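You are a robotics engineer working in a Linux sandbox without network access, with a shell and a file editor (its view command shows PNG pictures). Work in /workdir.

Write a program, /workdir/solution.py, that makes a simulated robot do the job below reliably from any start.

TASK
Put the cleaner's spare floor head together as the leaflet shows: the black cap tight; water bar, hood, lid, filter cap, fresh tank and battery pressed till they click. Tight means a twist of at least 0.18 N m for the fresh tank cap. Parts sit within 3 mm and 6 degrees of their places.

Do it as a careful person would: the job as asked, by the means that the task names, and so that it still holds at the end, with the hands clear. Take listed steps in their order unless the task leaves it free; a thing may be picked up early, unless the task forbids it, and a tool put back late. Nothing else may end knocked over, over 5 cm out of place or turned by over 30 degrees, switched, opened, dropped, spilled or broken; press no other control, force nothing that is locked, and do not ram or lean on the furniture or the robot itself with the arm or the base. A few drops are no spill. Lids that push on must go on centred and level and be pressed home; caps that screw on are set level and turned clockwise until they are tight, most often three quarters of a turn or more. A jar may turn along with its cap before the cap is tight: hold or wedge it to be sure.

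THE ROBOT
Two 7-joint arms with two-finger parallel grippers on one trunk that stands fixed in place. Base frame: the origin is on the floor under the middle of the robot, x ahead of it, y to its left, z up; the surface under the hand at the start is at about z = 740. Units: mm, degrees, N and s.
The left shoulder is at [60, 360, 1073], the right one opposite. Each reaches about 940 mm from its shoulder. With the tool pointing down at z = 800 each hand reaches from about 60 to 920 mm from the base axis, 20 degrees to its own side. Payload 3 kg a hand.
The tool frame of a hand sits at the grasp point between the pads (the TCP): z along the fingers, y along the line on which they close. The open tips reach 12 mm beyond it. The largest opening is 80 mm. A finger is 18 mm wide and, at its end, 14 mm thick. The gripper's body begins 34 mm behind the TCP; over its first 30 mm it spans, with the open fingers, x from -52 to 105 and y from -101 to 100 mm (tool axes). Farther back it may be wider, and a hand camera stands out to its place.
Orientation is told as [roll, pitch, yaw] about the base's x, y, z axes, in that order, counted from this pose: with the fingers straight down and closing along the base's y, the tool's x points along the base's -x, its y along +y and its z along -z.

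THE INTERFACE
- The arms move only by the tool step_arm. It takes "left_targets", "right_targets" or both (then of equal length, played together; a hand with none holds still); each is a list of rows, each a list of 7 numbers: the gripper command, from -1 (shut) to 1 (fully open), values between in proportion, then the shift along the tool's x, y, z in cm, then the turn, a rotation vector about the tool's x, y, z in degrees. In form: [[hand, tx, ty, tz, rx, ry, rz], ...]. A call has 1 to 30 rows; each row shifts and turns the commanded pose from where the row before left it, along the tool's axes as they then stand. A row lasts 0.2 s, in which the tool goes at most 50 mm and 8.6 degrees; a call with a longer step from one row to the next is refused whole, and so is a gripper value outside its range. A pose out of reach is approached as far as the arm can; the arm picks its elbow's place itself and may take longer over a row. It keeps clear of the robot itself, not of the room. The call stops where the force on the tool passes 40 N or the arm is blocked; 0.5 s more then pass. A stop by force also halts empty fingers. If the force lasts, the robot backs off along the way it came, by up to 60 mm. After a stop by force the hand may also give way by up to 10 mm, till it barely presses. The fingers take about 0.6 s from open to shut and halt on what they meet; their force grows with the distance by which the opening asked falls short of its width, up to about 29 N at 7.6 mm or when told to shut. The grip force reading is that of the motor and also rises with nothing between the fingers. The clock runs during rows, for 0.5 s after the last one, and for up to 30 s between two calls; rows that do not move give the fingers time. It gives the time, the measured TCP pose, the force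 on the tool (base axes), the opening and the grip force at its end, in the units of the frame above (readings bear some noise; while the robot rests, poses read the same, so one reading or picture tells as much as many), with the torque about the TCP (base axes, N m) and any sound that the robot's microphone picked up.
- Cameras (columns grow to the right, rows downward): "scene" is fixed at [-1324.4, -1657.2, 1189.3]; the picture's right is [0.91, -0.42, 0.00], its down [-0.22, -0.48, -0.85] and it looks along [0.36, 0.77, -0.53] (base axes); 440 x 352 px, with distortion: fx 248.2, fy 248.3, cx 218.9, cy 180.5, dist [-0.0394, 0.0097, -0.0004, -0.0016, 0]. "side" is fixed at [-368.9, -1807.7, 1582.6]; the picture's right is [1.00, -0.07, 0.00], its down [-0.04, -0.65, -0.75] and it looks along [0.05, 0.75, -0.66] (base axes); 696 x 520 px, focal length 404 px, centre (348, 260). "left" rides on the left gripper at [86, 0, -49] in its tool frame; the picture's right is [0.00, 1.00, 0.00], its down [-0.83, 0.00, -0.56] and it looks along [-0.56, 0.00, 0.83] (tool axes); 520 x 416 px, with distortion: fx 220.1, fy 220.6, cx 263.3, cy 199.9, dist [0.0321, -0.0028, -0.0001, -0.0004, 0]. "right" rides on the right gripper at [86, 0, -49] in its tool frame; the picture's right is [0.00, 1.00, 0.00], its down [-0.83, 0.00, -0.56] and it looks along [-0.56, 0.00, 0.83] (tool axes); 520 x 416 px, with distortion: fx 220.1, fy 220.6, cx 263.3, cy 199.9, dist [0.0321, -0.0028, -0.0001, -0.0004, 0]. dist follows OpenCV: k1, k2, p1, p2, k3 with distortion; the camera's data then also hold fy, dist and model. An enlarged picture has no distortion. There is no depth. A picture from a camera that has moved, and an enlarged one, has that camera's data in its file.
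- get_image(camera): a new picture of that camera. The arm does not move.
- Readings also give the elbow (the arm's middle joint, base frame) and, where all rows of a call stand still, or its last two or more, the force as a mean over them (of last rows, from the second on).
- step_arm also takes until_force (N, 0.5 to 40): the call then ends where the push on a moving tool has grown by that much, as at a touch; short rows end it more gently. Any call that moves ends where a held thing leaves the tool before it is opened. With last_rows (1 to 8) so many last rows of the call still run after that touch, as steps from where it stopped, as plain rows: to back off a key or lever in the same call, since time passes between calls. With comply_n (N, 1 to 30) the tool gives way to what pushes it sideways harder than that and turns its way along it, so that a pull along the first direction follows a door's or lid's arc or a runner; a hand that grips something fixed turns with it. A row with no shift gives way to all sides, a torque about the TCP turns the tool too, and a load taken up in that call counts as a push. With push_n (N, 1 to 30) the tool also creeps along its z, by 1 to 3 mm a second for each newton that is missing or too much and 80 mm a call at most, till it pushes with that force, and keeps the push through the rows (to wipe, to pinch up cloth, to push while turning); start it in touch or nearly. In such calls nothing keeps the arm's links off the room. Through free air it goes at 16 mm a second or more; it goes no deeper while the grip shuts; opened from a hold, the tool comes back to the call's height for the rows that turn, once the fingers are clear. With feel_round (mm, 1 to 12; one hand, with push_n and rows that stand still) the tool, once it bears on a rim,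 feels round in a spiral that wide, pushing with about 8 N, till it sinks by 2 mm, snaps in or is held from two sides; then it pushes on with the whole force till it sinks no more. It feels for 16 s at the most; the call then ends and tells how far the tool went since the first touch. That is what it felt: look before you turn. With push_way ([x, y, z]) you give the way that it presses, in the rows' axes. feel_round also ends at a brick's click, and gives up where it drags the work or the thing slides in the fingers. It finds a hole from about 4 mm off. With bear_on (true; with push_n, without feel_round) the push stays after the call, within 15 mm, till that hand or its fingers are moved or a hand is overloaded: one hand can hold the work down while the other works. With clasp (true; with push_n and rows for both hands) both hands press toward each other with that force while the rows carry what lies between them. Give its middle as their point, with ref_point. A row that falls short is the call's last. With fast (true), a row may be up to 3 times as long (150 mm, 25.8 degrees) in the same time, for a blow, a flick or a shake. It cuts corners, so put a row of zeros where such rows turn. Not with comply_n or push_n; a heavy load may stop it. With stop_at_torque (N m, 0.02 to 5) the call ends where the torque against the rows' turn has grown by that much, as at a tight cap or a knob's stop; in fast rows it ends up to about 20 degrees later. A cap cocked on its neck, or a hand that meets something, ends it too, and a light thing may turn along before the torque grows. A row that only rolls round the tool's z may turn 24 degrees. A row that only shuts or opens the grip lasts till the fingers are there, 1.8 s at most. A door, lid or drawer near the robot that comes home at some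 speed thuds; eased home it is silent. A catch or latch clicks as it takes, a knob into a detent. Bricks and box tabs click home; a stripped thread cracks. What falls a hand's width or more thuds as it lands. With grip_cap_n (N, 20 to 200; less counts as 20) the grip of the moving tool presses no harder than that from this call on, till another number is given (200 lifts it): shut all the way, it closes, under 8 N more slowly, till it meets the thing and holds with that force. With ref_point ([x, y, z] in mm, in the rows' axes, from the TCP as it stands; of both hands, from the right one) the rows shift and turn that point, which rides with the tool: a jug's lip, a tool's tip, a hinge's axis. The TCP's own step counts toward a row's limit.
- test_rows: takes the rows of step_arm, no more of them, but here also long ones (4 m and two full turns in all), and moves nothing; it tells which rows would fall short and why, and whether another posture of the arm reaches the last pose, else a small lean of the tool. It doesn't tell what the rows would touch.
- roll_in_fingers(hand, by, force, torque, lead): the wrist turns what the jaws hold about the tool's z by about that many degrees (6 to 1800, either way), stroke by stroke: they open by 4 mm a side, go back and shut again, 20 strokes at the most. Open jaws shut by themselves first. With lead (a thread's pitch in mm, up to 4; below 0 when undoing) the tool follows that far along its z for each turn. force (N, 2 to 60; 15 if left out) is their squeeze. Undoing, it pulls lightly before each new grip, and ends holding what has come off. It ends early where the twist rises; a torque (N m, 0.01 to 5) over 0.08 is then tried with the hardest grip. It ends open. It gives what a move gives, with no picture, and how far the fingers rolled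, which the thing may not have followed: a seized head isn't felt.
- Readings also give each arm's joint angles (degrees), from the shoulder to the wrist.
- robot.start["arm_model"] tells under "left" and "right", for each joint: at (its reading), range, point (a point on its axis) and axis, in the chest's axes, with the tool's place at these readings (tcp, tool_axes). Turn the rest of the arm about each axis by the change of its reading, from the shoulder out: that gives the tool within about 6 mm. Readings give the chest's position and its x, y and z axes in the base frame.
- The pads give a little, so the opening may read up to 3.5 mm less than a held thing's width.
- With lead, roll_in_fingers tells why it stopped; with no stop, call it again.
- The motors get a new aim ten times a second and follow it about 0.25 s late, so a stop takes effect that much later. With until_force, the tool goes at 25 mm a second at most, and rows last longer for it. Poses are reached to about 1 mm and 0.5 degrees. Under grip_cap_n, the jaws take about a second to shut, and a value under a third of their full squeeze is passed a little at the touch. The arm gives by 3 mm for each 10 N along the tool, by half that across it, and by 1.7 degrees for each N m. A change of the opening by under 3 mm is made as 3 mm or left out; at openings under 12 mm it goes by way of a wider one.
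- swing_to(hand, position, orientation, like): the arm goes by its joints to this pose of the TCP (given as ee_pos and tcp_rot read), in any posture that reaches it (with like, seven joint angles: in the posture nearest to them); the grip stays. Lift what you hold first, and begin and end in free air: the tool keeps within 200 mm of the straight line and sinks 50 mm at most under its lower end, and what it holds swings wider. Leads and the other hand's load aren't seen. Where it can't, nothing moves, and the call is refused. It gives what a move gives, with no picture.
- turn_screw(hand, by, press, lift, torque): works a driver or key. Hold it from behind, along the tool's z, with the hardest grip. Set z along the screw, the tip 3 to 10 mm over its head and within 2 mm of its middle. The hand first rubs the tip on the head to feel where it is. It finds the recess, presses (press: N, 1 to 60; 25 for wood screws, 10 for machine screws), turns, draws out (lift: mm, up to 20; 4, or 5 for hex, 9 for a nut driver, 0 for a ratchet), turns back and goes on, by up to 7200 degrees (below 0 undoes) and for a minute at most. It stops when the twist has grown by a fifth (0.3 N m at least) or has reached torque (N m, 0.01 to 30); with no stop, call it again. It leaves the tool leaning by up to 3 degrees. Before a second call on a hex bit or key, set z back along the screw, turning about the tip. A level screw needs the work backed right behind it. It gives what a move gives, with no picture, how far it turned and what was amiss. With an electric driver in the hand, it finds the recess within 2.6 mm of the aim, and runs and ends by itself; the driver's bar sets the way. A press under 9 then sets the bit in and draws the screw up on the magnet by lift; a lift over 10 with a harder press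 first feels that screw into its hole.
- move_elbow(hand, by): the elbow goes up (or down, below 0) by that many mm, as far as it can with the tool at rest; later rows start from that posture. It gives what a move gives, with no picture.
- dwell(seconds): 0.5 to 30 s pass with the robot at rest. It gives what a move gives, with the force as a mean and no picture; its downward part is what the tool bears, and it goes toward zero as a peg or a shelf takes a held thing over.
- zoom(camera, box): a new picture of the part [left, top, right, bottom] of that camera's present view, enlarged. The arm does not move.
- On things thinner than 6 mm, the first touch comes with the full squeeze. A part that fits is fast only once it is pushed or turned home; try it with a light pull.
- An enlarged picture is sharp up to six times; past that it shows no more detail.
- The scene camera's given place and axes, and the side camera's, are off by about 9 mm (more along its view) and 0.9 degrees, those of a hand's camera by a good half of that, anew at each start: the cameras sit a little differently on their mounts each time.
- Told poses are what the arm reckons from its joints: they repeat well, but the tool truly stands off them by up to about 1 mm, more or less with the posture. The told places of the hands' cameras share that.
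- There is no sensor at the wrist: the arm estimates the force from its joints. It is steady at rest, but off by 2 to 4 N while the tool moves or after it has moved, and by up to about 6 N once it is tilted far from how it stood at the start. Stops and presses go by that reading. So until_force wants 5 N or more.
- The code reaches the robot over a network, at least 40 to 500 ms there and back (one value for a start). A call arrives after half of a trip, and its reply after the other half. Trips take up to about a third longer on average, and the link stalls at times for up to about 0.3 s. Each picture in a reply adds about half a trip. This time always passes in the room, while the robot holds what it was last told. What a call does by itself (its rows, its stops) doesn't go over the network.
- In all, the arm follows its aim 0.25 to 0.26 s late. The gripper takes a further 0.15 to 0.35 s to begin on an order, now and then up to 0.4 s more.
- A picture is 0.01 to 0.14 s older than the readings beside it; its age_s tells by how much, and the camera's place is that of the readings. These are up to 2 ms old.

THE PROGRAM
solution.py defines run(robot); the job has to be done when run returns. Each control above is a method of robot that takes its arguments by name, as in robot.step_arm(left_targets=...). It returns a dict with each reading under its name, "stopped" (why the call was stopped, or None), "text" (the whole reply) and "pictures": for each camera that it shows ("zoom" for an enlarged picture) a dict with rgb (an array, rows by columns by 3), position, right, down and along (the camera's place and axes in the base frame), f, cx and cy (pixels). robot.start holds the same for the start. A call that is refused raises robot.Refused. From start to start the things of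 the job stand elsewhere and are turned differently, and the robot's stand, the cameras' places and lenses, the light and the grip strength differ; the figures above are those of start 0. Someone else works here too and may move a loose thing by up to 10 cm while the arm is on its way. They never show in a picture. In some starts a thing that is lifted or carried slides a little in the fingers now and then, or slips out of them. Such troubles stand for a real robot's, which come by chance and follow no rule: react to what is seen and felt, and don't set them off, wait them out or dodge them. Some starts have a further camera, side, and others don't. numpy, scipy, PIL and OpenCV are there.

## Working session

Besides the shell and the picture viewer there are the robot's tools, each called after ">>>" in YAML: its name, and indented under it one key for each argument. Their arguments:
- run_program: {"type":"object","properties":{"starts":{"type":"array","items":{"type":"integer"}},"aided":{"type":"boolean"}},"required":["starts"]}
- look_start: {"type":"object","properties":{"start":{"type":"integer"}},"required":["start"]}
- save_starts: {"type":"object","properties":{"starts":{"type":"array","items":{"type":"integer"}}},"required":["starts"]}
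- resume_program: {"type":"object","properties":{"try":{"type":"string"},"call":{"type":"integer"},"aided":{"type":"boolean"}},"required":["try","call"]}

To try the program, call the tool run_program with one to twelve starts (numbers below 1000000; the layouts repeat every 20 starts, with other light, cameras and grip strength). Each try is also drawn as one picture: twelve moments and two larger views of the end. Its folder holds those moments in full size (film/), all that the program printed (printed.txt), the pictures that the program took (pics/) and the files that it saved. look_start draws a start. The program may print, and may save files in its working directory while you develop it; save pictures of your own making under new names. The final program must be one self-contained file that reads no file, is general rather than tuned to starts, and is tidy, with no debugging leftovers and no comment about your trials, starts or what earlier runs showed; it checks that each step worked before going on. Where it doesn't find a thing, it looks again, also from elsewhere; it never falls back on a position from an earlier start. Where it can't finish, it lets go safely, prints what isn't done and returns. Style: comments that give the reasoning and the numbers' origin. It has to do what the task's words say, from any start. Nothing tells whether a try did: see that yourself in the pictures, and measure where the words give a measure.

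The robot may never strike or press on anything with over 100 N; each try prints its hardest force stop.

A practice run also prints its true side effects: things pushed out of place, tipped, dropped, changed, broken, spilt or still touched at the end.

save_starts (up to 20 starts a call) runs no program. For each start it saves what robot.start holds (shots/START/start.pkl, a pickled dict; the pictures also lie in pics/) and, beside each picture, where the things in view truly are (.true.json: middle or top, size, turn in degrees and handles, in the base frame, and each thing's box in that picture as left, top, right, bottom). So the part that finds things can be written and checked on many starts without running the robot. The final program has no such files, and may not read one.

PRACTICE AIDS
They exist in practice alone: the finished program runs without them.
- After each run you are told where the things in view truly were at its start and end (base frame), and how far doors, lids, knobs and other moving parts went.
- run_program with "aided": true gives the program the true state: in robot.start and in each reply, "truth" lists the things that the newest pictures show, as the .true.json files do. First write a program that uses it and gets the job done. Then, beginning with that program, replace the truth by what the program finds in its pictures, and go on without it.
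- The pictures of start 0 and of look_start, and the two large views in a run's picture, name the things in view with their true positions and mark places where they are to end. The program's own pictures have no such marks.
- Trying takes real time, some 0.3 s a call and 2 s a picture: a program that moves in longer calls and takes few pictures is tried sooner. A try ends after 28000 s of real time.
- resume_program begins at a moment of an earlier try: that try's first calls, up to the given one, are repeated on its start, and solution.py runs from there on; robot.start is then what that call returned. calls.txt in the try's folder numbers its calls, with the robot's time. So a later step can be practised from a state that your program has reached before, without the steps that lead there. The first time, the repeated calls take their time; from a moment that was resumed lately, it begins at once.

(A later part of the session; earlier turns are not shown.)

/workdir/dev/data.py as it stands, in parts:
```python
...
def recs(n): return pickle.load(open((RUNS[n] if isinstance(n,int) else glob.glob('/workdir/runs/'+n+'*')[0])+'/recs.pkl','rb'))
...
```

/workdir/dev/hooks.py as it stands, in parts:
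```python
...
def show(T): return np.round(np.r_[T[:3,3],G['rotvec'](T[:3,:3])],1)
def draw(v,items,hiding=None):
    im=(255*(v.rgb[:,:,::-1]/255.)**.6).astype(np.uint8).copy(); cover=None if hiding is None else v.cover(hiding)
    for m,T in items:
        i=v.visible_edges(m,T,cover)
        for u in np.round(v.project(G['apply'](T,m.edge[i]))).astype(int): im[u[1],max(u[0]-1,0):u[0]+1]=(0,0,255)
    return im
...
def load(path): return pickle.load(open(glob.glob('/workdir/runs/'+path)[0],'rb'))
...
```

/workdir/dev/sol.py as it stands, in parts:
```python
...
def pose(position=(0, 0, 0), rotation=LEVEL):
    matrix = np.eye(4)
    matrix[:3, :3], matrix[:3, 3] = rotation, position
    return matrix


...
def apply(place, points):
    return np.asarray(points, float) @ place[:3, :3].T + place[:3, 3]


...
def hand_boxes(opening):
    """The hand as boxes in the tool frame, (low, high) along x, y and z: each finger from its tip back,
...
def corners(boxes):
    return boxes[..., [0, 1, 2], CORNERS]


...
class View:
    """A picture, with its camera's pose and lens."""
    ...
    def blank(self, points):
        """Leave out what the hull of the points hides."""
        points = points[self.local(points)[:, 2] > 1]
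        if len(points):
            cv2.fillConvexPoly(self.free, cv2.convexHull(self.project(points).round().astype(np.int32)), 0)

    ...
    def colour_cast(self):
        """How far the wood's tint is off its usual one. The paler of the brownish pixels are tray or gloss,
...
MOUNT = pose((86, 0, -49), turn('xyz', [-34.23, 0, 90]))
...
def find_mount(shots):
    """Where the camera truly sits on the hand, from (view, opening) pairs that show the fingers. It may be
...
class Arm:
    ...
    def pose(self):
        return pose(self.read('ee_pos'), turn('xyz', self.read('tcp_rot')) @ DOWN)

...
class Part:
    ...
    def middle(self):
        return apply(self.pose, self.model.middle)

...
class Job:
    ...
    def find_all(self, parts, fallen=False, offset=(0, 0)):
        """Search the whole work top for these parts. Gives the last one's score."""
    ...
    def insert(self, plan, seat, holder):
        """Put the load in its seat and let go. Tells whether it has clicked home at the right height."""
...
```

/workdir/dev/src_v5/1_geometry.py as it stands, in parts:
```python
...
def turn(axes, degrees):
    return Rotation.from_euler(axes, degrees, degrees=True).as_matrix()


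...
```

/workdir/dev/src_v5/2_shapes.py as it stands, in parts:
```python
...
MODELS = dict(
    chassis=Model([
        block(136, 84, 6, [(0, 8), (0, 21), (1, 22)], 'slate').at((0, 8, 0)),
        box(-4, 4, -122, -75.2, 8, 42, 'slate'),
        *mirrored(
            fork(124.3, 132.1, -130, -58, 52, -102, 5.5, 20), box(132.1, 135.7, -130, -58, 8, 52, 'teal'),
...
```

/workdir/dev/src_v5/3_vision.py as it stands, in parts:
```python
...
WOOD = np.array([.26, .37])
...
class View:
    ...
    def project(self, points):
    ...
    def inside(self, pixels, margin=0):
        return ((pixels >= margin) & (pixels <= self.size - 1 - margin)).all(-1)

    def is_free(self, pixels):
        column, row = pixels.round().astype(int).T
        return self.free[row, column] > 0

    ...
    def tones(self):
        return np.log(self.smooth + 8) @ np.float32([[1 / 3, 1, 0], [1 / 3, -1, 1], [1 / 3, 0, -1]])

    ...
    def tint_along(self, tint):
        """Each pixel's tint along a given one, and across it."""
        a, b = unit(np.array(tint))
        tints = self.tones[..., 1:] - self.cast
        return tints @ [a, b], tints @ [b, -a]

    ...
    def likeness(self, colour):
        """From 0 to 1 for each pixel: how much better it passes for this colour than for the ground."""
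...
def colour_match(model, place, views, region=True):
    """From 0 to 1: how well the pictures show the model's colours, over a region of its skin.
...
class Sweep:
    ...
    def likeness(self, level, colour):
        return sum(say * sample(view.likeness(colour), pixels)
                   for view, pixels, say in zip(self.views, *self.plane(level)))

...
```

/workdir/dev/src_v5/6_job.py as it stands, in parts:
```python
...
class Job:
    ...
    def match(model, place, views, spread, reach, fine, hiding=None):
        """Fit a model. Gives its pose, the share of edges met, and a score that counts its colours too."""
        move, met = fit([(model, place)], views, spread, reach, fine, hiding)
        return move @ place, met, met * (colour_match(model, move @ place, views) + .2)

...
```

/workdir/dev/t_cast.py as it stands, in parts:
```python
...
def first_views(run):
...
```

>>> run_program:
  starts: [138,139,140,141,142,143]

```text
start 138: the program ran to its end; ended at 881 s after 413 calls; force stops 0; side effects: none; picture: runs/052_start138/film.png
truly, at the start (base frame, mm): floor head chassis middle [533.0, 88.0, 778.0], turned -90.0 degrees; rear wheel middle [682.0, 418.0, 766.0], turned -91.0 degrees; short roller middle [438.0, 355.0, 767.0], turned -91.0 degrees; lint comb middle [576.0, 352.0, 758.0], turned -91.0 degrees; rear wheel middle [680.0, 364.0, 766.0], turned -91.0 degrees; short roller middle [515.0, 353.0, 767.0], turned -91.0 degrees; lint comb middle [618.0, 351.0, 758.0], turned -91.0 degrees; small dirty-water tank middle [653.0, -124.0, 783.0], turned -84.0 degrees; dirt basket middle [674.0, -301.0, 777.0], turned -84.0 degrees; red float middle [480.0, -201.0, 756.0], turned -84.0 degrees; foam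 filter middle [473.0, -136.0, 755.0], turned -84.0 degrees; inlet sieve middle [477.0, -266.0, 755.0], turned -84.0 degrees; water bar middle [401.0, -222.0, 755.0], turned -71.0 degrees; roller hood middle [562.0, 494.0, 763.0], turned -1.0 degrees; dirty tank lid middle [547.0, -315.0, 757.0], turned -84.0 degrees; filter cap middle [545.0, -130.0, 757.0], turned -84.0 degrees
truly, at the end (base frame, mm): floor head chassis middle [533.0, 88.0, 778.0], turned -90.0 degrees; rear wheel middle [649.0, 180.0, 763.0], turned -90.0 degrees; short roller middle [431.0, 20.0, 765.0], turned -90.0 degrees; lint comb middle [466.0, 20.0, 776.0], turned -90.0 degrees; rear wheel middle [649.0, -5.0, 763.0], turned -90.0 degrees; short roller middle [432.0, 156.0, 765.0], turned -90.0 degrees; lint comb middle [466.0, 156.0, 776.0], turned -90.0 degrees; small dirty-water tank middle [566.0, -4.0, 801.0], turned -90.0 degrees; dirt basket middle [566.0, -3.0, 799.0], turned -90.0 degrees; red float middle [567.0, -3.0, 782.0], turned -27.0 degrees; foam filter middle [565.0, -4.0, 860.0], turned -67.0 degrees; inlet sieve middle [542.0, 180.0, 847.0], turned -86.0 degrees; water bar middle [495.0, 88.0, 776.0], turned -90.0 degrees; roller hood middle [438.0, 88.0, 799.0], turned -90.0 degrees; dirty tank lid middle [566.0, -4.0, 848.0], turned -90.0 degrees; filter cap middle [566.0, -4.0, 863.0], turned -113.0 degrees
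All parts are fitted. 6 catches have clicked; the cap bore 0.75 N m.

start 139: the program ran to its end; ended at 792 s after 398 calls; force stops 0; side effects: none; picture: runs/052_start139/film.png
truly, at the start (base frame, mm): floor head chassis middle [618.0, 45.0, 778.0], turned -89.0 degrees; rear wheel middle [723.0, 377.0, 766.0], turned -90.0 degrees; short roller middle [481.0, 309.0, 767.0], turned -90.0 degrees; lint comb middle [619.0, 309.0, 758.0], turned -90.0 degrees; rear wheel middle [800.0, 395.0, 762.0], turned -71.0 degrees; short roller middle [558.0, 309.0, 767.0], turned -90.0 degrees; lint comb middle [661.0, 309.0, 758.0], turned -90.0 degrees; small dirty-water tank middle [700.0, -182.0, 783.0], turned -85.0 degrees; dirt basket middle [717.0, -359.0, 777.0], turned -85.0 degrees; red float middle [526.0, -254.0, 756.0], turned -85.0 degrees; foam filter middle [520.0, -189.0, 755.0], turned -85.0 degrees; inlet sieve middle [521.0, -319.0, 755.0], turned -85.0 degrees; water bar middle [442.0, -289.0, 755.0], turned -100.0 degrees; roller hood middle [602.0, 450.0, 763.0], turned 0.0 degrees; dirty tank lid middle [589.0, -370.0, 757.0], turned -85.0 degrees; filter cap middle [592.0, -185.0, 757.0], turned -85.0 degrees
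truly, at the end (base frame, mm): floor head chassis middle [618.0, 45.0, 778.0], turned -89.0 degrees; rear wheel middle [735.0, -45.0, 763.0], turned -89.0 degrees; short roller middle [518.0, -26.0, 765.0], turned -89.0 degrees; rear wheel middle [732.0, 139.0, 763.0], turned -89.0 degrees; short roller middle [515.0, 110.0, 765.0], turned -89.0 degrees; small dirty-water tank middle [652.0, -46.0, 801.0], turned -89.0 degrees; dirt basket middle [653.0, -46.0, 799.0], turned -89.0 degrees; red float middle [653.0, -47.0, 782.0], turned -10.0 degrees; foam filter middle [653.0, -47.0, 860.0], turned -111.0 degrees; inlet sieve middle [624.0, 136.0, 846.0], turned -69.0 degrees; water bar middle [580.0, 44.0, 776.0], turned -89.0 degrees; roller hood middle [523.0, 42.0, 799.0], turned -89.0 degrees; dirty tank lid middle [652.0, -46.0, 848.0], turned -89.0 degrees; filter cap middle [652.0, -46.0, 863.0], turned -130.0 degrees; small fresh-water tank middle [647.0, 137.0, 806.0], turned -89.0 degrees; fresh tank cap middle [624.0, 136.0, 847.0], turned 27.0 degrees
All parts are fitted. 6 catches have clicked; the cap bore 0.86 N m.

start 140: the program ran to its end; ended at 1657 s after 567 calls; force stops 3, the hardest at 67 N; side effects: none; picture: runs/052_start140/film.png
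truly, at the start (base frame, mm): floor head chassis middle [528.0, 106.0, 778.0], turned -97.0 degrees; rear wheel middle [673.0, 427.0, 766.0], turned -90.0 degrees; short roller middle [431.0, 359.0, 767.0], turned -90.0 degrees; lint comb middle [569.0, 359.0, 758.0], turned -90.0 degrees; rear wheel middle [750.0, 373.0, 762.0], turned 140.0 degrees; short roller middle [508.0, 359.0, 767.0], turned -90.0 degrees; lint comb middle [611.0, 359.0, 758.0], turned -90.0 degrees; small dirty-water tank middle [782.0, -180.0, 779.0], turned -5.0 degrees; dirt basket middle [652.0, -303.0, 777.0], turned -90.0 degrees; red float middle [470.0, -183.0, 756.0], turned -90.0 degrees; foam filter middle [470.0, -117.0, 755.0], turned -90.0 degrees; inlet sieve middle [460.0, -247.0, 755.0], turned -90.0 degrees; water bar middle [414.0, -215.0, 757.0], turned -90.0 degrees; roller hood middle [552.0, 500.0, 763.0], turned 0.0 degrees; dirty tank lid middle [524.0, -303.0, 757.0], turned -90.0 degrees; filter cap middle [542.0, -119.0, 757.0], turned -90.0 degrees
truly, at the end (base frame, mm): floor head chassis middle [528.0, 106.0, 778.0], turned -97.0 degrees; rear wheel middle [632.0, 1.0, 763.0], turned -97.0 degrees; short roller middle [419.0, 51.0, 765.0], turned -97.0 degrees; lint comb middle [791.0, 449.0, 754.0], turned -151.0 degrees; rear wheel middle [654.0, 183.0, 763.0], turned 83.0 degrees; short roller middle [435.0, 187.0, 765.0], turned -97.0 degrees; lint comb middle [869.0, -193.0, 744.0], turned 59.0 degrees; small dirty-water tank middle [748.0, -190.0, 784.0], turned 0.0 degrees; dirt basket middle [652.0, -302.0, 777.0], turned -90.0 degrees; red float middle [470.0, -182.0, 756.0], turned -90.0 degrees; foam filter middle [470.0, -116.0, 755.0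], turned -90.0 degrees; inlet sieve middle [460.0, -246.0, 755.0], turned -90.0 degrees; water bar middle [414.0, -214.0, 757.0], turned -90.0 degrees; roller hood middle [412.0, 540.0, 770.0], turned -30.0 degrees; dirty tank lid middle [524.0, -302.0, 757.0], turned -90.0 degrees; filter cap middle [566.0, -113.0, 757.0], turned -102.0 degrees
Stopped: it is not where it was. Not fitted: comb, comb, water bar, hood, dirty tank, basket, float, lid, foam filter, filter cap, fresh tank, sieve, black cap, battery.

start 141: the program ran to its end; ended at 855 s after 439 calls; force stops 0; side effects: none; picture: runs/052_start141/film.png
truly, at the start (base frame, mm): floor head chassis middle [518.0, 59.0, 778.0], turned 2.0 degrees; rear wheel middle [692.0, 323.0, 762.0], turned 9.0 degrees; short roller middle [381.0, 309.0, 767.0], turned -90.0 degrees; lint comb middle [519.0, 309.0, 758.0], turned -90.0 degrees; rear wheel middle [623.0, 323.0, 766.0], turned -90.0 degrees; short roller middle [458.0, 309.0, 767.0], turned -90.0 degrees; lint comb middle [561.0, 309.0, 758.0], turned -90.0 degrees; small dirty-water tank middle [578.0, -185.0, 783.0], turned -91.0 degrees; dirt basket middle [602.0, -353.0, 777.0], turned -90.0 degrees; red float middle [420.0, -233.0, 756.0], turned -90.0 degrees; foam filter middle [420.0, -167.0, 755.0], turned -90.0 degrees; inlet sieve middle [410.0, -297.0, 755.0], turned -90.0 degrees; water bar middle [340.0, -214.0, 755.0], turned 92.0 degrees; roller hood middle [502.0, 450.0, 763.0], turned 0.0 degrees; dirty tank lid middle [474.0, -353.0, 757.0], turned -90.0 degrees; filter cap middle [492.0, -169.0, 757.0], turned -90.0 degrees
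truly, at the end (base frame, mm): floor head chassis middle [518.0, 59.0, 778.0], turned 2.0 degrees; short roller middle [455.0, -45.0, 765.0], turned -178.0 degrees; lint comb middle [588.0, -5.0, 776.0], turned 2.0 degrees; rear wheel middle [605.0, 180.0, 763.0], turned -178.0 degrees; short roller middle [591.0, -39.0, 765.0], turned 2.0 degrees; small dirty-water tank middle [609.0, 95.0, 801.0], turned 2.0 degrees; dirt basket middle [609.0, 95.0, 799.0], turned -178.0 degrees; red float middle [609.0, 95.0, 782.0], turned -28.0 degrees; foam filter middle [610.0, 95.0, 861.0], turned -69.0 degrees; inlet sieve middle [426.0, 65.0, 846.0], turned -81.0 degrees; water bar middle [520.0, 22.0, 776.0], turned -178.0 degrees; roller hood middle [522.0, -35.0, 799.0], turned 2.0 degrees; dirty tank lid middle [609.0, 95.0, 848.0], turned 2.0 degrees; filter cap middle [609.0, 95.0, 863.0], turned -102.0 degrees; small fresh-water tank middle [425.0, 87.0, 806.0], turned 2.0 degrees; fresh tank cap middle [426.0, 64.0, 847.0], turned 7.0 degrees
All parts are fitted. 6 catches have clicked; the cap bore 0.44 N m.

start 142: the program ran to its end; ended at 798 s after 416 calls; force stops 0; side effects: none; picture: runs/052_start142/film.png
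truly, at the start (base frame, mm): floor head chassis middle [476.0, 153.0, 778.0], turned 99.0 degrees; rear wheel middle [756.0, 428.0, 762.0], turned 109.0 degrees; short roller middle [379.0, 409.0, 767.0], turned -90.0 degrees; lint comb middle [519.0, 409.0, 758.0], turned -90.0 degrees; rear wheel middle [699.0, 469.0, 762.0], turned -34.0 degrees; short roller middle [456.0, 409.0, 767.0], turned -90.0 degrees; lint comb middle [561.0, 409.0, 758.0], turned -90.0 degrees; small dirty-water tank middle [607.0, -85.0, 783.0], turned -88.0 degrees; dirt basket middle [616.0, -262.0, 777.0], turned -88.0 degrees; red float middle [416.0, -156.0, 756.0], turned 87.0 degrees; foam filter middle [427.0, -84.0, 755.0], turned -88.0 degrees; inlet sieve middle [422.0, -214.0, 755.0], turned -88.0 degrees; water bar middle [354.0, -197.0, 755.0], turned -95.0 degrees; roller hood middle [502.0, 550.0, 763.0], turned 0.0 degrees; dirty tank lid middle [488.0, -268.0, 757.0], turned -88.0 degrees; filter cap middle [499.0, -83.0, 757.0], turned -88.0 degrees
truly, at the end (base frame, mm): floor head chassis middle [476.0, 153.0, 778.0], turned 99.0 degrees; rear wheel middle [375.0, 44.0, 763.0], turned 99.0 degrees; rear wheel middle [347.0, 225.0, 763.0], turned 99.0 degrees; small dirty-water tank middle [431.0, 239.0, 801.0], turned 99.0 degrees; dirt basket middle [431.0, 240.0, 799.0], turned -81.0 degrees; red float middle [431.0, 239.0, 782.0], turned 53.0 degrees; foam filter middle [431.0, 239.0, 860.0], turned -33.0 degrees; inlet sieve middle [481.0, 59.0, 846.0], turned -52.0 degrees; water bar middle [513.0, 158.0, 776.0], turned -81.0 degrees; roller hood middle [570.0, 167.0, 799.0], turned 99.0 degrees; dirty tank lid middle [431.0, 239.0, 848.0], turned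 -81.0 degrees; filter cap middle [431.0, 239.0, 863.0], turned -108.0 degrees; small fresh-water tank middle [458.0, 57.0, 806.0], turned 98.0 degrees; fresh tank cap middle [481.0, 60.0, 847.0], turned -122.0 degrees; battery pack middle [462.0, 150.0, 786.0], turned -81.0 degrees; parts tray middle [502.0, 465.0, 746.0], turned -90.0 degrees
All parts are fitted. 6 catches have clicked; the cap bore 0.75 N m.

start 143: the program ran to its end; ended at 775 s after 402 calls; force stops 0; side effects: none; picture: runs/052_start143/film.png
truly, at the start (base frame, mm): floor head chassis middle [500.0, 145.0, 778.0], turned 98.0 degrees; rear wheel middle [623.0, 477.0, 766.0], turned -90.0 degrees; short roller middle [381.0, 409.0, 767.0], turned -90.0 degrees; lint comb middle [519.0, 409.0, 758.0], turned -90.0 degrees; rear wheel middle [696.0, 453.0, 762.0], turned -163.0 degrees; short roller middle [458.0, 409.0, 767.0], turned -90.0 degrees; lint comb middle [561.0, 409.0, 758.0], turned -90.0 degrees; small dirty-water tank middle [614.0, -85.0, 783.0], turned -89.0 degrees; dirt basket middle [620.0, -263.0, 777.0], turned -89.0 degrees; red float middle [436.0, -147.0, 756.0], turned -89.0 degrees; foam filter middle [434.0, -81.0, 755.0], turned -89.0 degrees; inlet sieve middle [427.0, -211.0, 755.0], turned -89.0 degrees; water bar middle [380.0, -180.0, 757.0], turned -89.0 degrees; roller hood middle [502.0, 550.0, 763.0], turned 0.0 degrees; dirty tank lid middle [492.0, -266.0, 757.0], turned -89.0 degrees; filter cap middle [506.0, -81.0, 757.0], turned -89.0 degrees
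truly, at the end (base frame, mm): floor head chassis middle [500.0, 145.0, 778.0], turned 98.0 degrees; rear wheel middle [372.0, 222.0, 763.0], turned -82.0 degrees; short roller middle [609.0, 90.0, 765.0], turned 98.0 degrees; lint comb middle [575.0, 86.0, 776.0], turned -83.0 degrees; rear wheel middle [397.0, 38.0, 763.0], turned 98.0 degrees; short roller middle [592.0, 226.0, 765.0], turned -82.0 degrees; lint comb middle [557.0, 221.0, 776.0], turned -83.0 degrees; small dirty-water tank middle [456.0, 232.0, 801.0], turned -83.0 degrees; dirt basket middle [456.0, 232.0, 799.0], turned -83.0 degrees; red float middle [455.0, 232.0, 782.0], turned -114.0 degrees; foam filter middle [456.0, 231.0, 860.0], turned -42.0 degrees; inlet sieve middle [502.0, 53.0, 847.0], turned -64.0 degrees; water bar middle [537.0, 150.0, 776.0], turned -82.0 degrees; roller hood middle [594.0, 157.0, 799.0], turned 98.0 degrees; dirty tank lid middle [456.0, 232.0, 848.0], turned -83.0 degrees; filter cap middle [456.0, 232.0, 863.0], turned -97.0 degrees
All parts are fitted. 6 catches have clicked; the cap bore 0.69 N m.
```

```bash
cd /workdir; cat > dev/sheet.py <<'E'
import cv2,numpy as np,glob,json,os,sys
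run,lo,n=sys.argv[1],int(sys.argv[2]),int(sys.argv[3]); zo=len(sys.argv)>4
fs=[f for f in sorted(glob.glob(f'/workdir/runs/{run}/pics/*.png')) if lo<=int(os.path.basename(f)[:3]) and (not zo or 'zoom' in f)][:n]
ims=[]
for f in fs:
    im=cv2.resize(cv2.imread(f),(320,256)); j=json.load(open(f[:-3]+'json')); cv2.putText(im,os.path.basename(f)[:-4]+str(np.round(j['position']).astype(int).tolist()),(3,14),0,.45,(0,255,255),1); ims.append(im)
ims+=[ims[0]*0]*(-len(ims)%5)
cv2.imwrite('/workdir/dev/t.png',np.vstack([np.hstack(ims[i:i+5]) for i in range(0,len(ims),5)]))
E
ls runs/052_start140/pics | grep png | sed 's/.png//' | tr '\n' ' '; python3 dev/sheet.py 052_start140 26 25
```

```text
000_left 000_right 000_scene 000_side 005_zoom 008_zoom 009_zoom 010_left 012_left 015_left 018_left 023_zoom 026_zoom 027_zoom 028_right 030_right 035_left 038_left 040_left 043_left 047_right 049_right 053_zoom 061_zoom 070_zoom 073_zoom 081_zoom 089_zoom 091_left 094_left 096_left 098_left 102_right 104_right 108_zoom 110_left 113_left 115_left 117_left 120_left 122_left 124_left 128_right 130_right 134_zoom 141_zoom 151_zoom 153_left 156_left 158_left 160_left 163_right 166_right 170_zoom 181_left 183_left 186_left 188_left 191_right 193_right 197_zoom 208_left 210_left 212_left 214_left 219_right 221_right 225_left 238_left 240_left 242_left 244_left 249_right 252_right 256_zoom 258_right 260_right 262_right 266_left 269_left 271_left 273_left 276_right 278_right 282_zoom 289_zoom 297_zoom 300_left 302_left 304_left 306_left 309_right 311_right 315_zoom 325_left 327_left 329_left 332_left 335_right 337_right 339_zoom 352_left 354_left 356_left 358_left 362_right 364_right 367_zoom 378_left 380_left 382_left 384_left 387_right 389_right 393_zoom 404_left 406_left 408_left 410_left 415_right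 417_right 420_zoom 431_left 433_left 435_left 437_left 441_right 444_right 448_zoom 466_left 469_left 471_left 473_left 476_right 478_right 481_zoom 496_left 498_left 500_left 502_left 505_right 507_right 510_zoom 525_left 528_left 530_left 532_left 535_right 537_right 540_zoom 542_right 544_right 546_right 550_left 552_left 554_left 556_left 559_right 561_right 565_zoom 576_left 578_left 580_left 582_left 585_right 587_right 591_zoom 601_left 603_left 605_left 607_left 610_right 612_right 616_zoom 
```

View /workdir/dev/t.png

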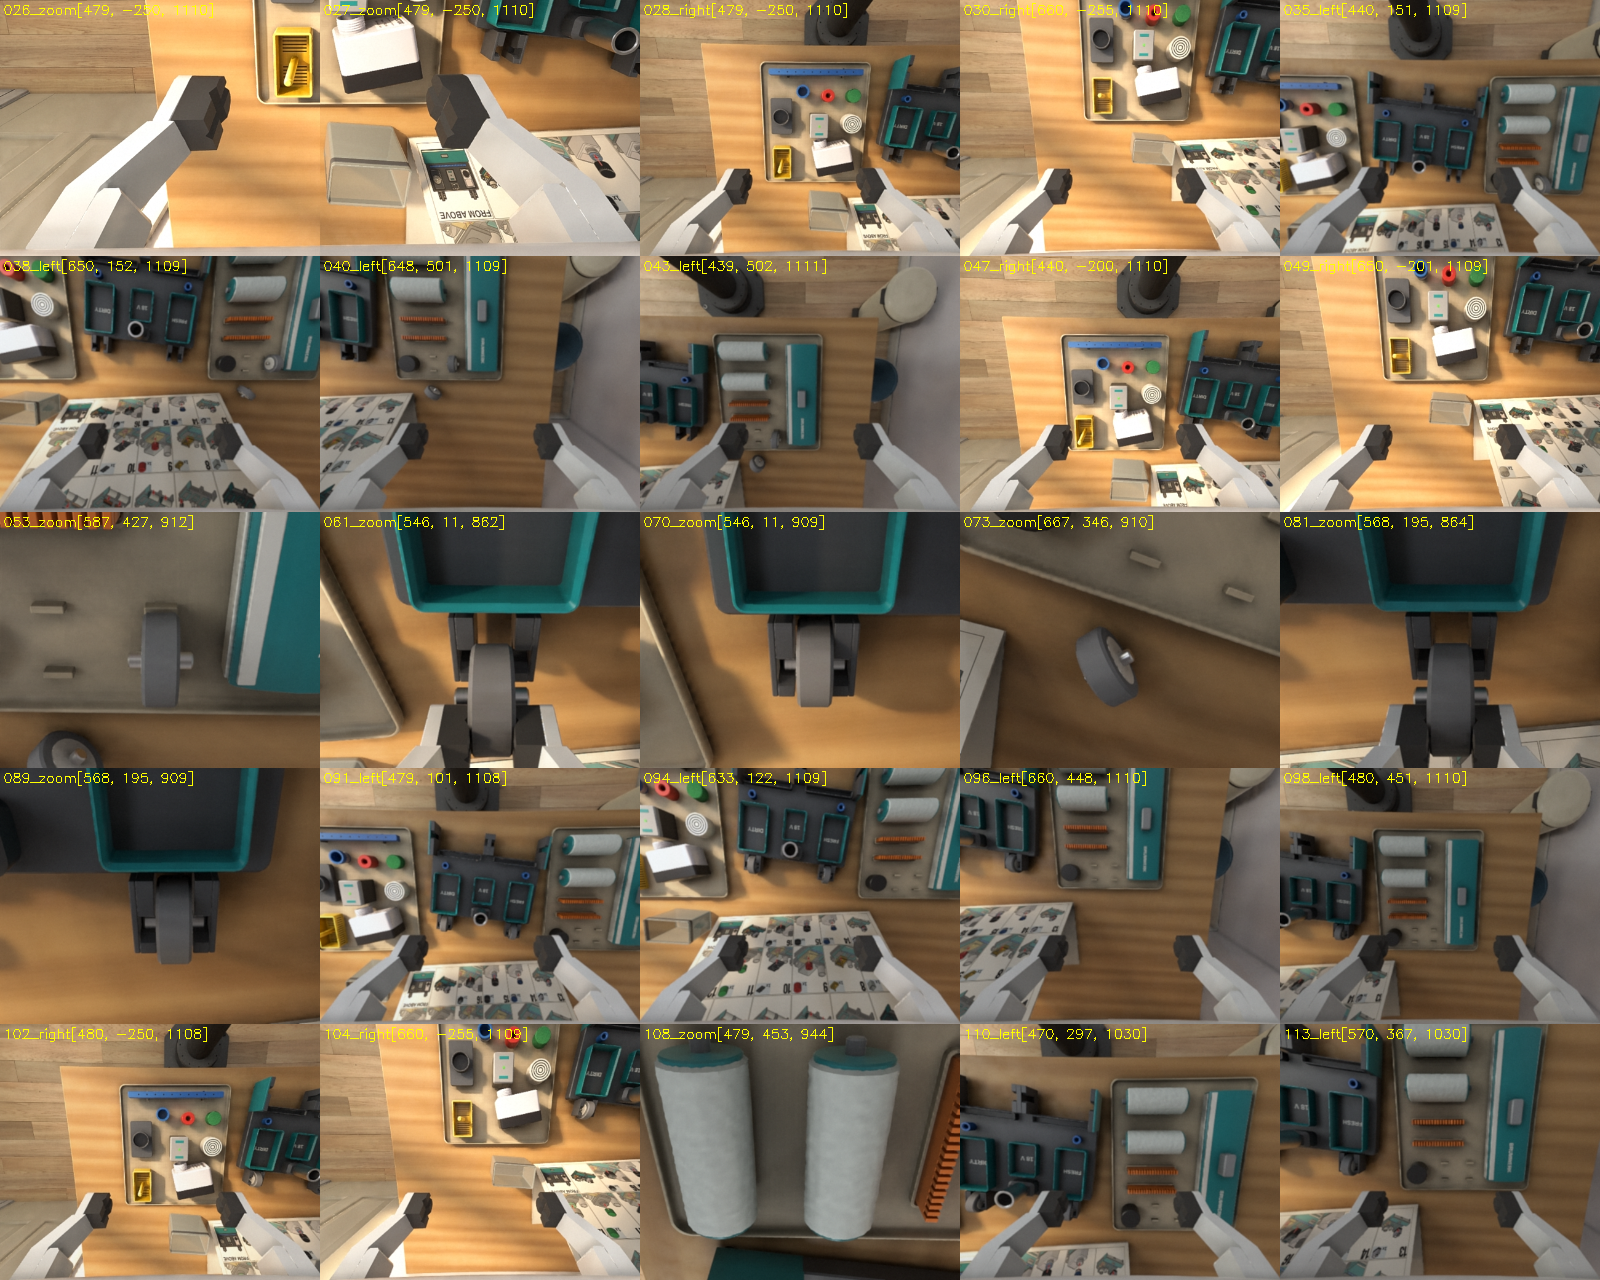

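```bash
cd /workdir; cat runs/052_start140/pics/010_left.json; cat > dev/offl.py <<'E'
import sys,time,pickle,glob,json,os; sys.path.insert(0,'/workdir/dev')
from sol import *
import hooks
def pic(f):
    j=json.load(open(f[:-3]+'json')); j['rgb']=cv2.imread(f)[:,:,::-1].copy(); return j
def load(run):
    fs=[f for f in sorted(glob.glob(f'/workdir/runs/{run}/pics/*.png')) if not os.path.basename(f).startswith('000')]
    Z=[f for f in fs if 'zoom' in f][:6]; c=f'/workdir/dev/mounts_{run}.pkl'
    if not os.path.exists(c): pickle.dump({h:find_mount([(View(pic(f)),w) for f,w in zip(z,(20.2,80,80))]) for h,z in (('left',Z[:3]),('right',Z[3:]))},open(c,'wb'))
    M=pickle.load(open(c,'rb')); V=[]
    for f in [f for f in fs if 'zoom' not in f][:12]:
        p=pic(f); h='left' if 'left' in f else 'right'; told=pose(p['position'],Rotation.from_matrix(np.transpose([p['right'],p['down'],p['along']])).as_matrix())
        tool=told@inv(MOUNT); v=View(p,tool@M[h][0]); v.hand=h
        for b in hand_boxes(80)[:9]+[-1,1]: v.blank(apply(tool,np.clip(corners(b),[-99,-75,-45],[99,75,99])))
        V.append(v)
    for i in range(0,len(V),6):
        for W in V[i:i+4],V[i+4:i+6]:
            if W:
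                c=W[0].colour_cast()
                for v in W: v.cast=c
    return V,M
class FakeRobot: pass
def job(n):
    r=FakeRobot(); r.start=pickle.load(open(f'/workdir/shots/{n%20}/start.pkl','rb')); return Job(r)
if __name__=='__main__':
    run=sys.argv[1]; k=int(sys.argv[2]); V,M=load(run); V=V[6*k:6*k+6]; print([round(m[1],2) for m in M.values()],V[0].cast,V[4].cast)
    J=job(int(run.split('start')[1])); J.survey=lambda offset=0:V; J.find_all(J.parts)
    print(*[(p.key,p.middle.round().astype(int).tolist()) for p in J.parts if p.pose is not None])
    cv2.imwrite(f'/workdir/dev/t{k}.png',np.hstack([hooks.draw(v,[(p.model,p.pose) for p in J.parts if p.pose is not None]) for v in (V[0],V[3],V[4])]))
E
cd dev; (timeout 100 python3 offl.py 052_start140 0 > a.txt 2>&1 & sleep 6; timeout 100 python3 offl.py 052_start140 1 > b.txt 2>&1; wait); cat a.txt b.txt; python3 -c "
import cv2,numpy as np; cv2.imwrite('t.png',np.vstack([cv2.imread('t0.png'),cv2.imread('t1.png')]))"
```

```text
{"position": [479.4, 101.4, 1109.7], "right": [0.0009, 1.0, -0.001], "down": [0.984, -0.0007, 0.1781], "along": [0.1781, -0.0012, -0.984], "f": 220.1, "cx": 263.3, "cy": 199.9, "fy": 220.6, "dist": [0.0321, -0.0028, -0.0001, -0.0004, 0], "model": "radial", "age_s": 0.043}[np.float64(0.81), np.float64(0.87)] [-0.01 -0.  ] [0.04 0.1 ]
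found chassis:0.29 leaflet:0.29 hood:0.31 bar:0.60 roller:0.47 roller:0.47 basket:0.34 float:0.50 foam:0.59 comb:0.38 comb:0.33 sieve:0.35 filter_cap:0.44 fresh:0.26 battery:0.27 lid:0.33 dirty:0.10 cap:0.40 wheel:0.19 wheel:0.19
('chassis', [528, 106, 781]) ('leaflet', [859, 105, 873]) ('hood', [551, 500, 765]) ('bar', [413, -216, 756]) ('roller', [507, 359, 767]) ('roller', [430, 359, 767]) ('basket', [652, -304, 778]) ('float', [470, -184, 757]) ('foam', [470, -118, 754]) ('comb', [568, 362, 758]) ('comb', [611, 361, 758]) ('sieve', [459, -248, 755]) ('filter_cap', [542, -120, 758]) ('fresh', [623, -171, 770]) ('battery', [544, -208, 768]) ('lid', [524, -303, 757]) ('dirty', [783, -181, 780]) ('cap', [674, 315, 757]) ('wheel', [749, 373, 764]) ('wheel', [672, 428, 766])
[np.float64(0.81), np.float64(0.87)] [-0.01 -0.01] [0.02 0.07]
found chassis:0.31 leaflet:0.29 hood:0.38 bar:0.60 roller:0.49 roller:0.49 basket:0.32 float:0.52 foam:0.60 comb:0.34 comb:0.33 sieve:0.36 filter_cap:0.41 fresh:0.23 battery:0.24 lid:0.33 dirty:0.06 cap:0.41 wheel:0.17 wheel:0.17
('chassis', [528, 106, 781]) ('leaflet', [859, 106, 873]) ('hood', [551, 502, 762]) ('bar', [414, -216, 756]) ('roller', [430, 359, 767]) ('roller', [507, 359, 767]) ('basket', [652, -304, 778]) ('float', [470, -184, 756]) ('foam', [470, -118, 754]) ('comb', [611, 361, 758]) ('comb', [568, 361, 758]) ('sieve', [460, -248, 755]) ('filter_cap', [541, -120, 758]) ('fresh', [623, -172, 770]) ('battery', [544, -209, 768]) ('lid', [524, -303, 757]) ('dirty', [464, 450, 779]) ('cap', [673, 315, 757]) ('wheel', [749, 373, 763]) ('wheel', [672, 428, 766])
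```

View /workdir/dev/t.png

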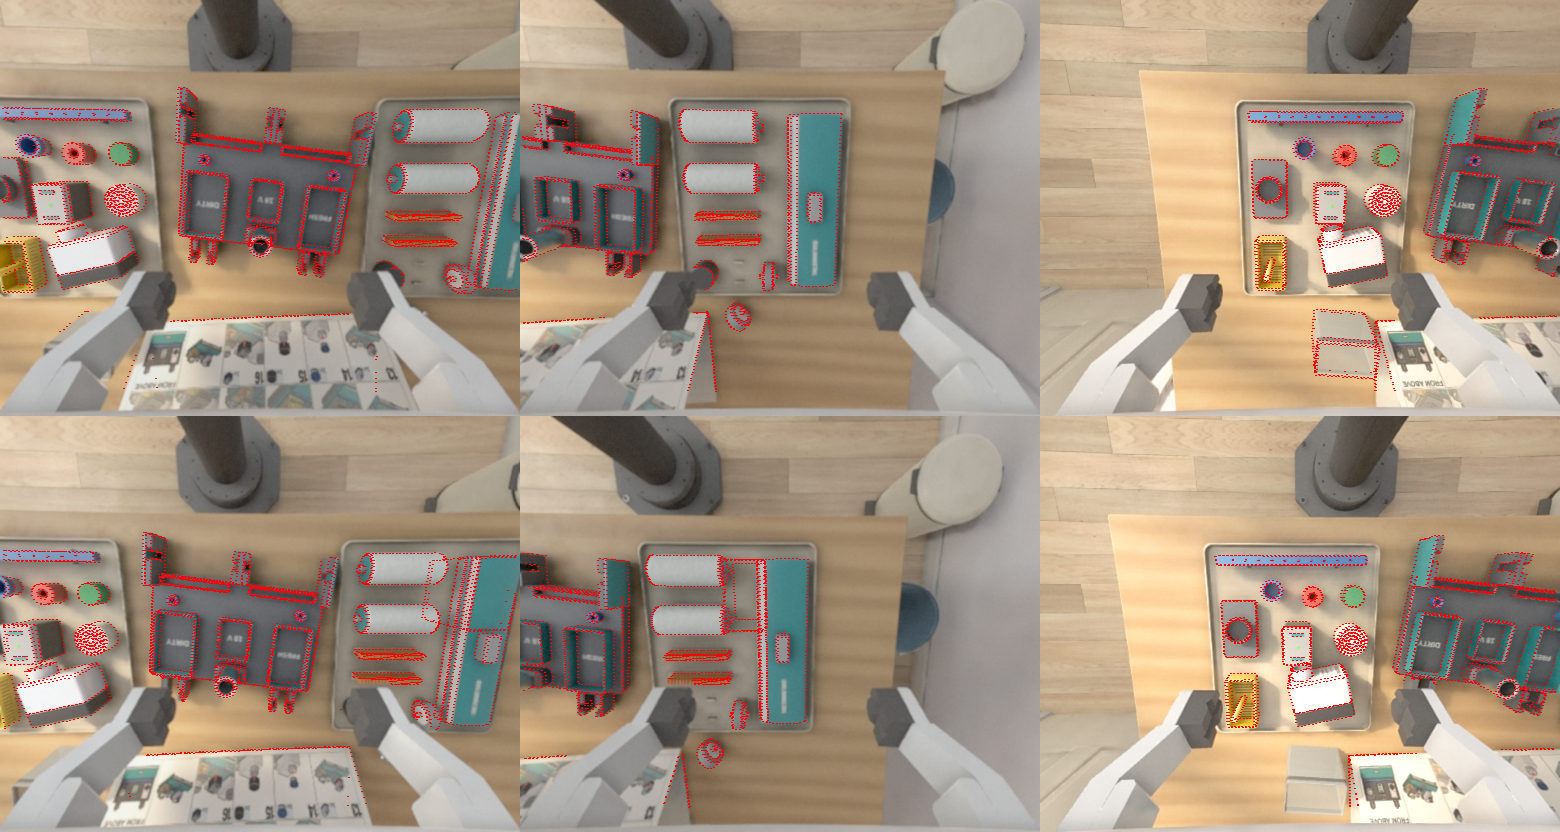

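```bash
cd /workdir; python3 - <<'E'
import cv2,numpy as np,json
ids='128_right 134_zoom 141_zoom 151_zoom 160_left 170_zoom 188_left 197_zoom 214_left 225_left 244_left 249_right 256_zoom 276_right 282_zoom 289_zoom 297_zoom 306_left 315_zoom 332_left 339_zoom 358_left 367_zoom 384_left 387_right'.split()
ims=[]
for i in ids:
    f=f'runs/052_start140/pics/{i}.png'; im=cv2.resize(cv2.imread(f),(320,256)); j=json.load(open(f[:-3]+'json')); cv2.putText(im,i+str(np.round(j['position']).astype(int).tolist()),(3,14),0,.45,(0,255,255),1); ims.append(im)
cv2.imwrite('dev/t.png',np.vstack([np.hstack(ims[i:i+5]) for i in range(0,25,5)]))
E
grep -n "smoke" src/*.py
```

```text
src/2_shapes.py:166:    dirty=Model([block(28, 48, 4.4, [(0, 0), (0, 78), (1.8, 78), (1.8, 4)], 'smoke'),
src/2_shapes.py:167:                 block(28.2, 48.2, 4.4, [(0, 67.6), (0, 73.9)], 'smoke', OPEN)]),
src/3_vision.py:8:    tyre=(4.55, .03, .02), mesh=(4.2, .03, 0), grey=(4.8, -.01, -.01), smoke=(4.65, .01, .05),
```

View /workdir/dev/t.png

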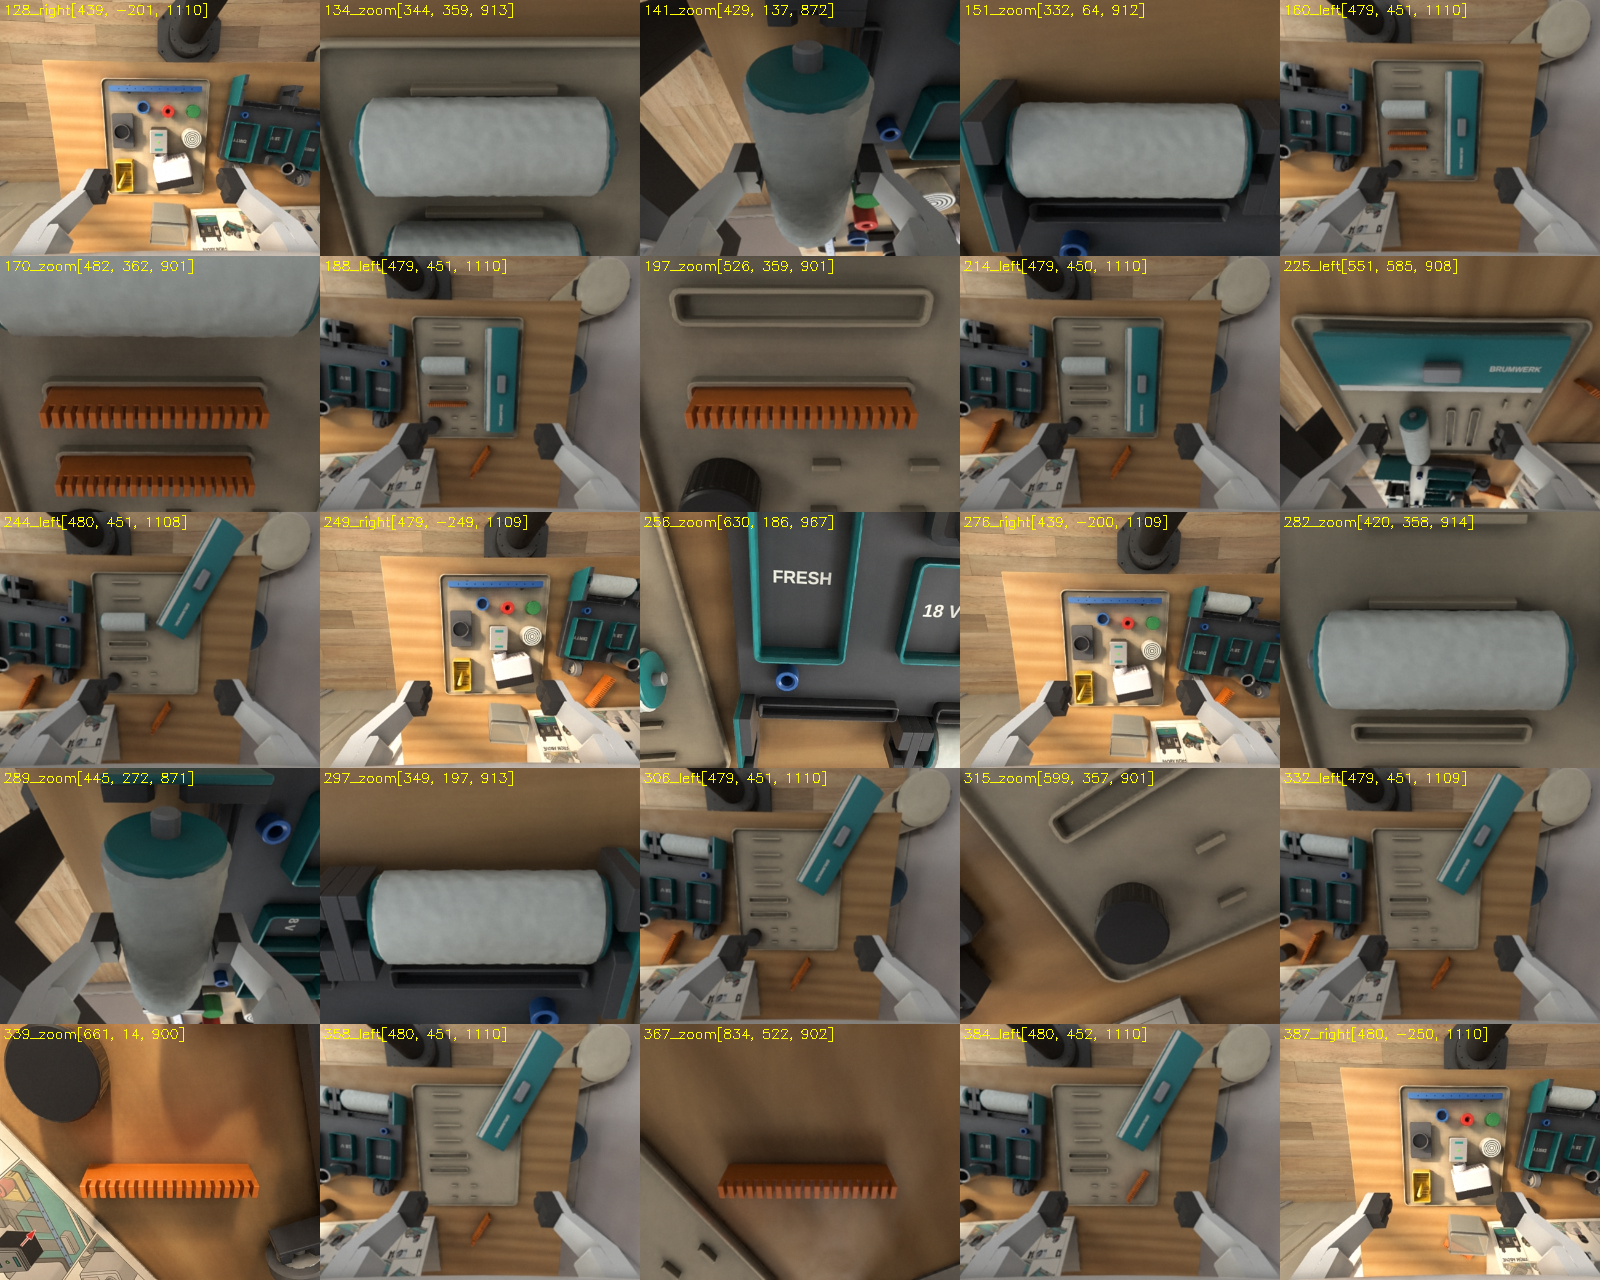

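```bash
cd /workdir/dev; cat > t_dirty.py <<'E'
from offl import *
import t_cast
def views(run,k):
    if os.path.exists(f'/workdir/runs/{run}/recs.pkl'):
        V=t_cast.first_views('/workdir/runs/'+run); return V['left']+V['right']
    return load(run)[0][6*k:6*k+6]
V0=views('052_start140',0); m=MODELS['dirty']
for k in (0,1):
    V=views('052_start140',k); g=pose((782,-180,740),turn('z',-5))
    T,met,q=Job.match(m,g,V,(3,3,2,1.5,1.5,5),8,.6); print(k,show(T),met,q,colour_match(m,T,V))
    for v in V:
        px=v.project(apply(T,m.skin[::20])); i=v.inside(px,1); px=px[i]; px=px[v.is_free(px)] if len(px) else px
        if len(px)>20:
            r=tuple(px[:,::-1].round().astype(int).T); t=v.tones[r]; a,c=v.tint_along(WOOD); w=(abs(a-.45)<.06)&(abs(c)<.05)
            print('  ',v.hand,len(px),np.percentile(t-np.r_[0,v.cast],[20,50,80],axis=0).round(2).tolist(),v.likeness('smoke')[r].mean().round(2),'wood',np.median(v.tones[w][:,0]).round(2))
for run in ('036_start80','050_start128','040_start97','034_start64','040_start95','036_start89','036_start90'):
    R=pickle.load(open(f'/workdir/runs/{run}/recs.pkl','rb')); T=next(T for r in R for f in r.get('fits',[]) if f[0]=='survey' for k,T in f[3] if k=='dirty'); V=views(run,0)
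    if run=='050_start128': continue
    print(run,show(T)[:3])
    for v in V:
        px=v.project(apply(T,m.skin[::20])); i=v.inside(px,1); px=px[i]; px=px[v.is_free(px)] if len(px) else px
        if len(px)>200:
            r=tuple(px[:,::-1].round().astype(int).T); t=v.tones[r]; a,c=v.tint_along(WOOD); w=(abs(a-.45)<.06)&(abs(c)<.05)
            print('  ',len(px),np.percentile(t-np.r_[0,v.cast],[20,50,80],axis=0).astype(float).round(2).tolist(),v.likeness('smoke')[r].mean().round(2),'wood',np.median(v.tones[w][:,0]).round(2))
E
timeout 100 python3 t_dirty.py
```

```text
0 [ 783.6 -180.9  741.1    0.    -0.9   -4.4] 0.4943751422158101 0.20909632314017224 0.22295072159776028
   left 40 [[4.95, 0.13, 0.2], [4.98, 0.16, 0.25], [5.03, 0.19, 0.3]] 0.0 wood 4.45
   left 2110 [[4.59, 0.08, 0.14], [4.9, 0.12, 0.18], [5.01, 0.16, 0.22]] 0.05 wood 4.37
   right 2110 [[5.01, 0.04, 0.06], [5.06, 0.05, 0.08], [5.12, 0.09, 0.12]] 0.43 wood 5.03
   right 2110 [[5.08, 0.07, 0.09], [5.13, 0.1, 0.13], [5.23, 0.13, 0.16]] 0.12 wood 5.08
1 [ 783.3 -181.4  741.7   -0.4   -1.1   -4.7] 0.526595548656529 0.15572080128463942 0.0957123387805316
   left 140 [[4.75, 0.09, 0.16], [4.99, 0.16, 0.22], [5.04, 0.2, 0.3]] 0.01 wood 4.5
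   left 1949 [[4.59, 0.08, 0.15], [4.91, 0.13, 0.2], [5.02, 0.16, 0.24]] 0.03 wood 4.38
   right 1990 [[5.08, 0.05, 0.09], [5.16, 0.07, 0.1], [5.2, 0.13, 0.16]] 0.2 wood 4.97
   right 2110 [[5.05, 0.1, 0.12], [5.09, 0.12, 0.16], [5.16, 0.15, 0.19]] 0.03 wood 5.1
036_start80 [ 782.5 -180.6  741.1]
   2110 [[4.37, 0.02, 0.07], [4.51, 0.07, 0.11], [4.58, 0.1, 0.16]] 0.35 wood 4.47
   2110 [[4.51, 0.01, 0.04], [4.56, 0.03, 0.06], [4.65, 0.09, 0.11]] 0.59 wood 4.7
   2110 [[4.55, 0.07, 0.08], [4.62, 0.1, 0.12], [4.69, 0.14, 0.16]] 0.21 wood 4.72
040_start97 [ 715.4 -143.2  741.2]
   542 [[4.84, 0.04, 0.07], [4.98, 0.06, 0.08], [5.03, 0.11, 0.14]] 0.4 wood 4.81
   2110 [[4.4, 0.05, 0.07], [4.68, 0.09, 0.12], [4.87, 0.14, 0.19]] 0.27 wood 4.83
   1670 [[4.69, 0.01, 0.05], [4.74, 0.03, 0.06], [4.78, 0.07, 0.11]] 0.66 wood 4.72
   2110 [[4.79, 0.04, 0.07], [4.88, 0.08, 0.11], [4.95, 0.12, 0.16]] 0.3 wood 4.9
034_start64 [ 580.8 -186.7  743.8]
   2104 [[4.39, -0.0, 0.05], [4.52, 0.01, 0.07], [4.6, 0.04, 0.1]] 0.71 wood 4.64
   1662 [[4.55, -0.01, 0.05], [4.72, 0.03, 0.08], [4.82, 0.05, 0.11]] 0.65 wood 4.74
   2110 [[4.74, 0.02, 0.05], [4.83, 0.04, 0.08], [4.89, 0.06, 0.11]] 0.57 wood 4.8
   2110 [[4.81, 0.03, 0.06], [4.91, 0.05, 0.1], [4.99, 0.06, 0.11]] 0.48 wood 4.91
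040_start95 [599.  -75.2 741.5]
   1963 [[4.69, 0.0, 0.07], [4.86, 0.02, 0.09], [5.03, 0.03, 0.12]] 0.62 wood 4.86
   2110 [[4.6, -0.01, 0.05], [4.8, 0.01, 0.08], [4.98, 0.03, 0.11]] 0.68 wood 4.72
   1724 [[5.01, -0.01, 0.04], [5.11, 0.0, 0.05], [5.13, 0.04, 0.09]] 0.71 wood 4.95
   2110 [[4.87, -0.01, 0.04], [5.11, 0.0, 0.05], [5.13, 0.05, 0.09]] 0.71 wood 4.92
036_start89 [542.7 -75.5 743.5]
   2110 [[4.36, 0.01, 0.06], [4.46, 0.02, 0.08], [4.66, 0.03, 0.09]] 0.74 wood 4.54
   2110 [[4.31, -0.01, 0.04], [4.47, 0.02, 0.07], [4.67, 0.04, 0.1]] 0.71 wood 4.46
   2110 [[4.8, -0.0, 0.04], [4.89, 0.01, 0.05], [4.93, 0.04, 0.07]] 0.8 wood 4.97
   2109 [[4.78, -0.0, 0.04], [4.94, 0.01, 0.05], [4.98, 0.06, 0.1]] 0.71 wood 5.02
036_start90 [ 550.5 -126.3  743.8]
   2110 [[4.48, -0.0, 0.06], [4.64, 0.01, 0.08], [4.81, 0.03, 0.11]] 0.71 wood 4.71
   2110 [[4.47, -0.01, 0.06], [4.56, 0.01, 0.08], [4.8, 0.05, 0.11]] 0.66 wood 4.66
   2110 [[4.63, 0.0, 0.03], [4.77, 0.02, 0.05], [4.89, 0.04, 0.07]] 0.82 wood 4.69
   2110 [[4.72, 0.0, 0.03], [4.91, 0.02, 0.05], [5.01, 0.06, 0.1]] 0.7 wood 4.77
```

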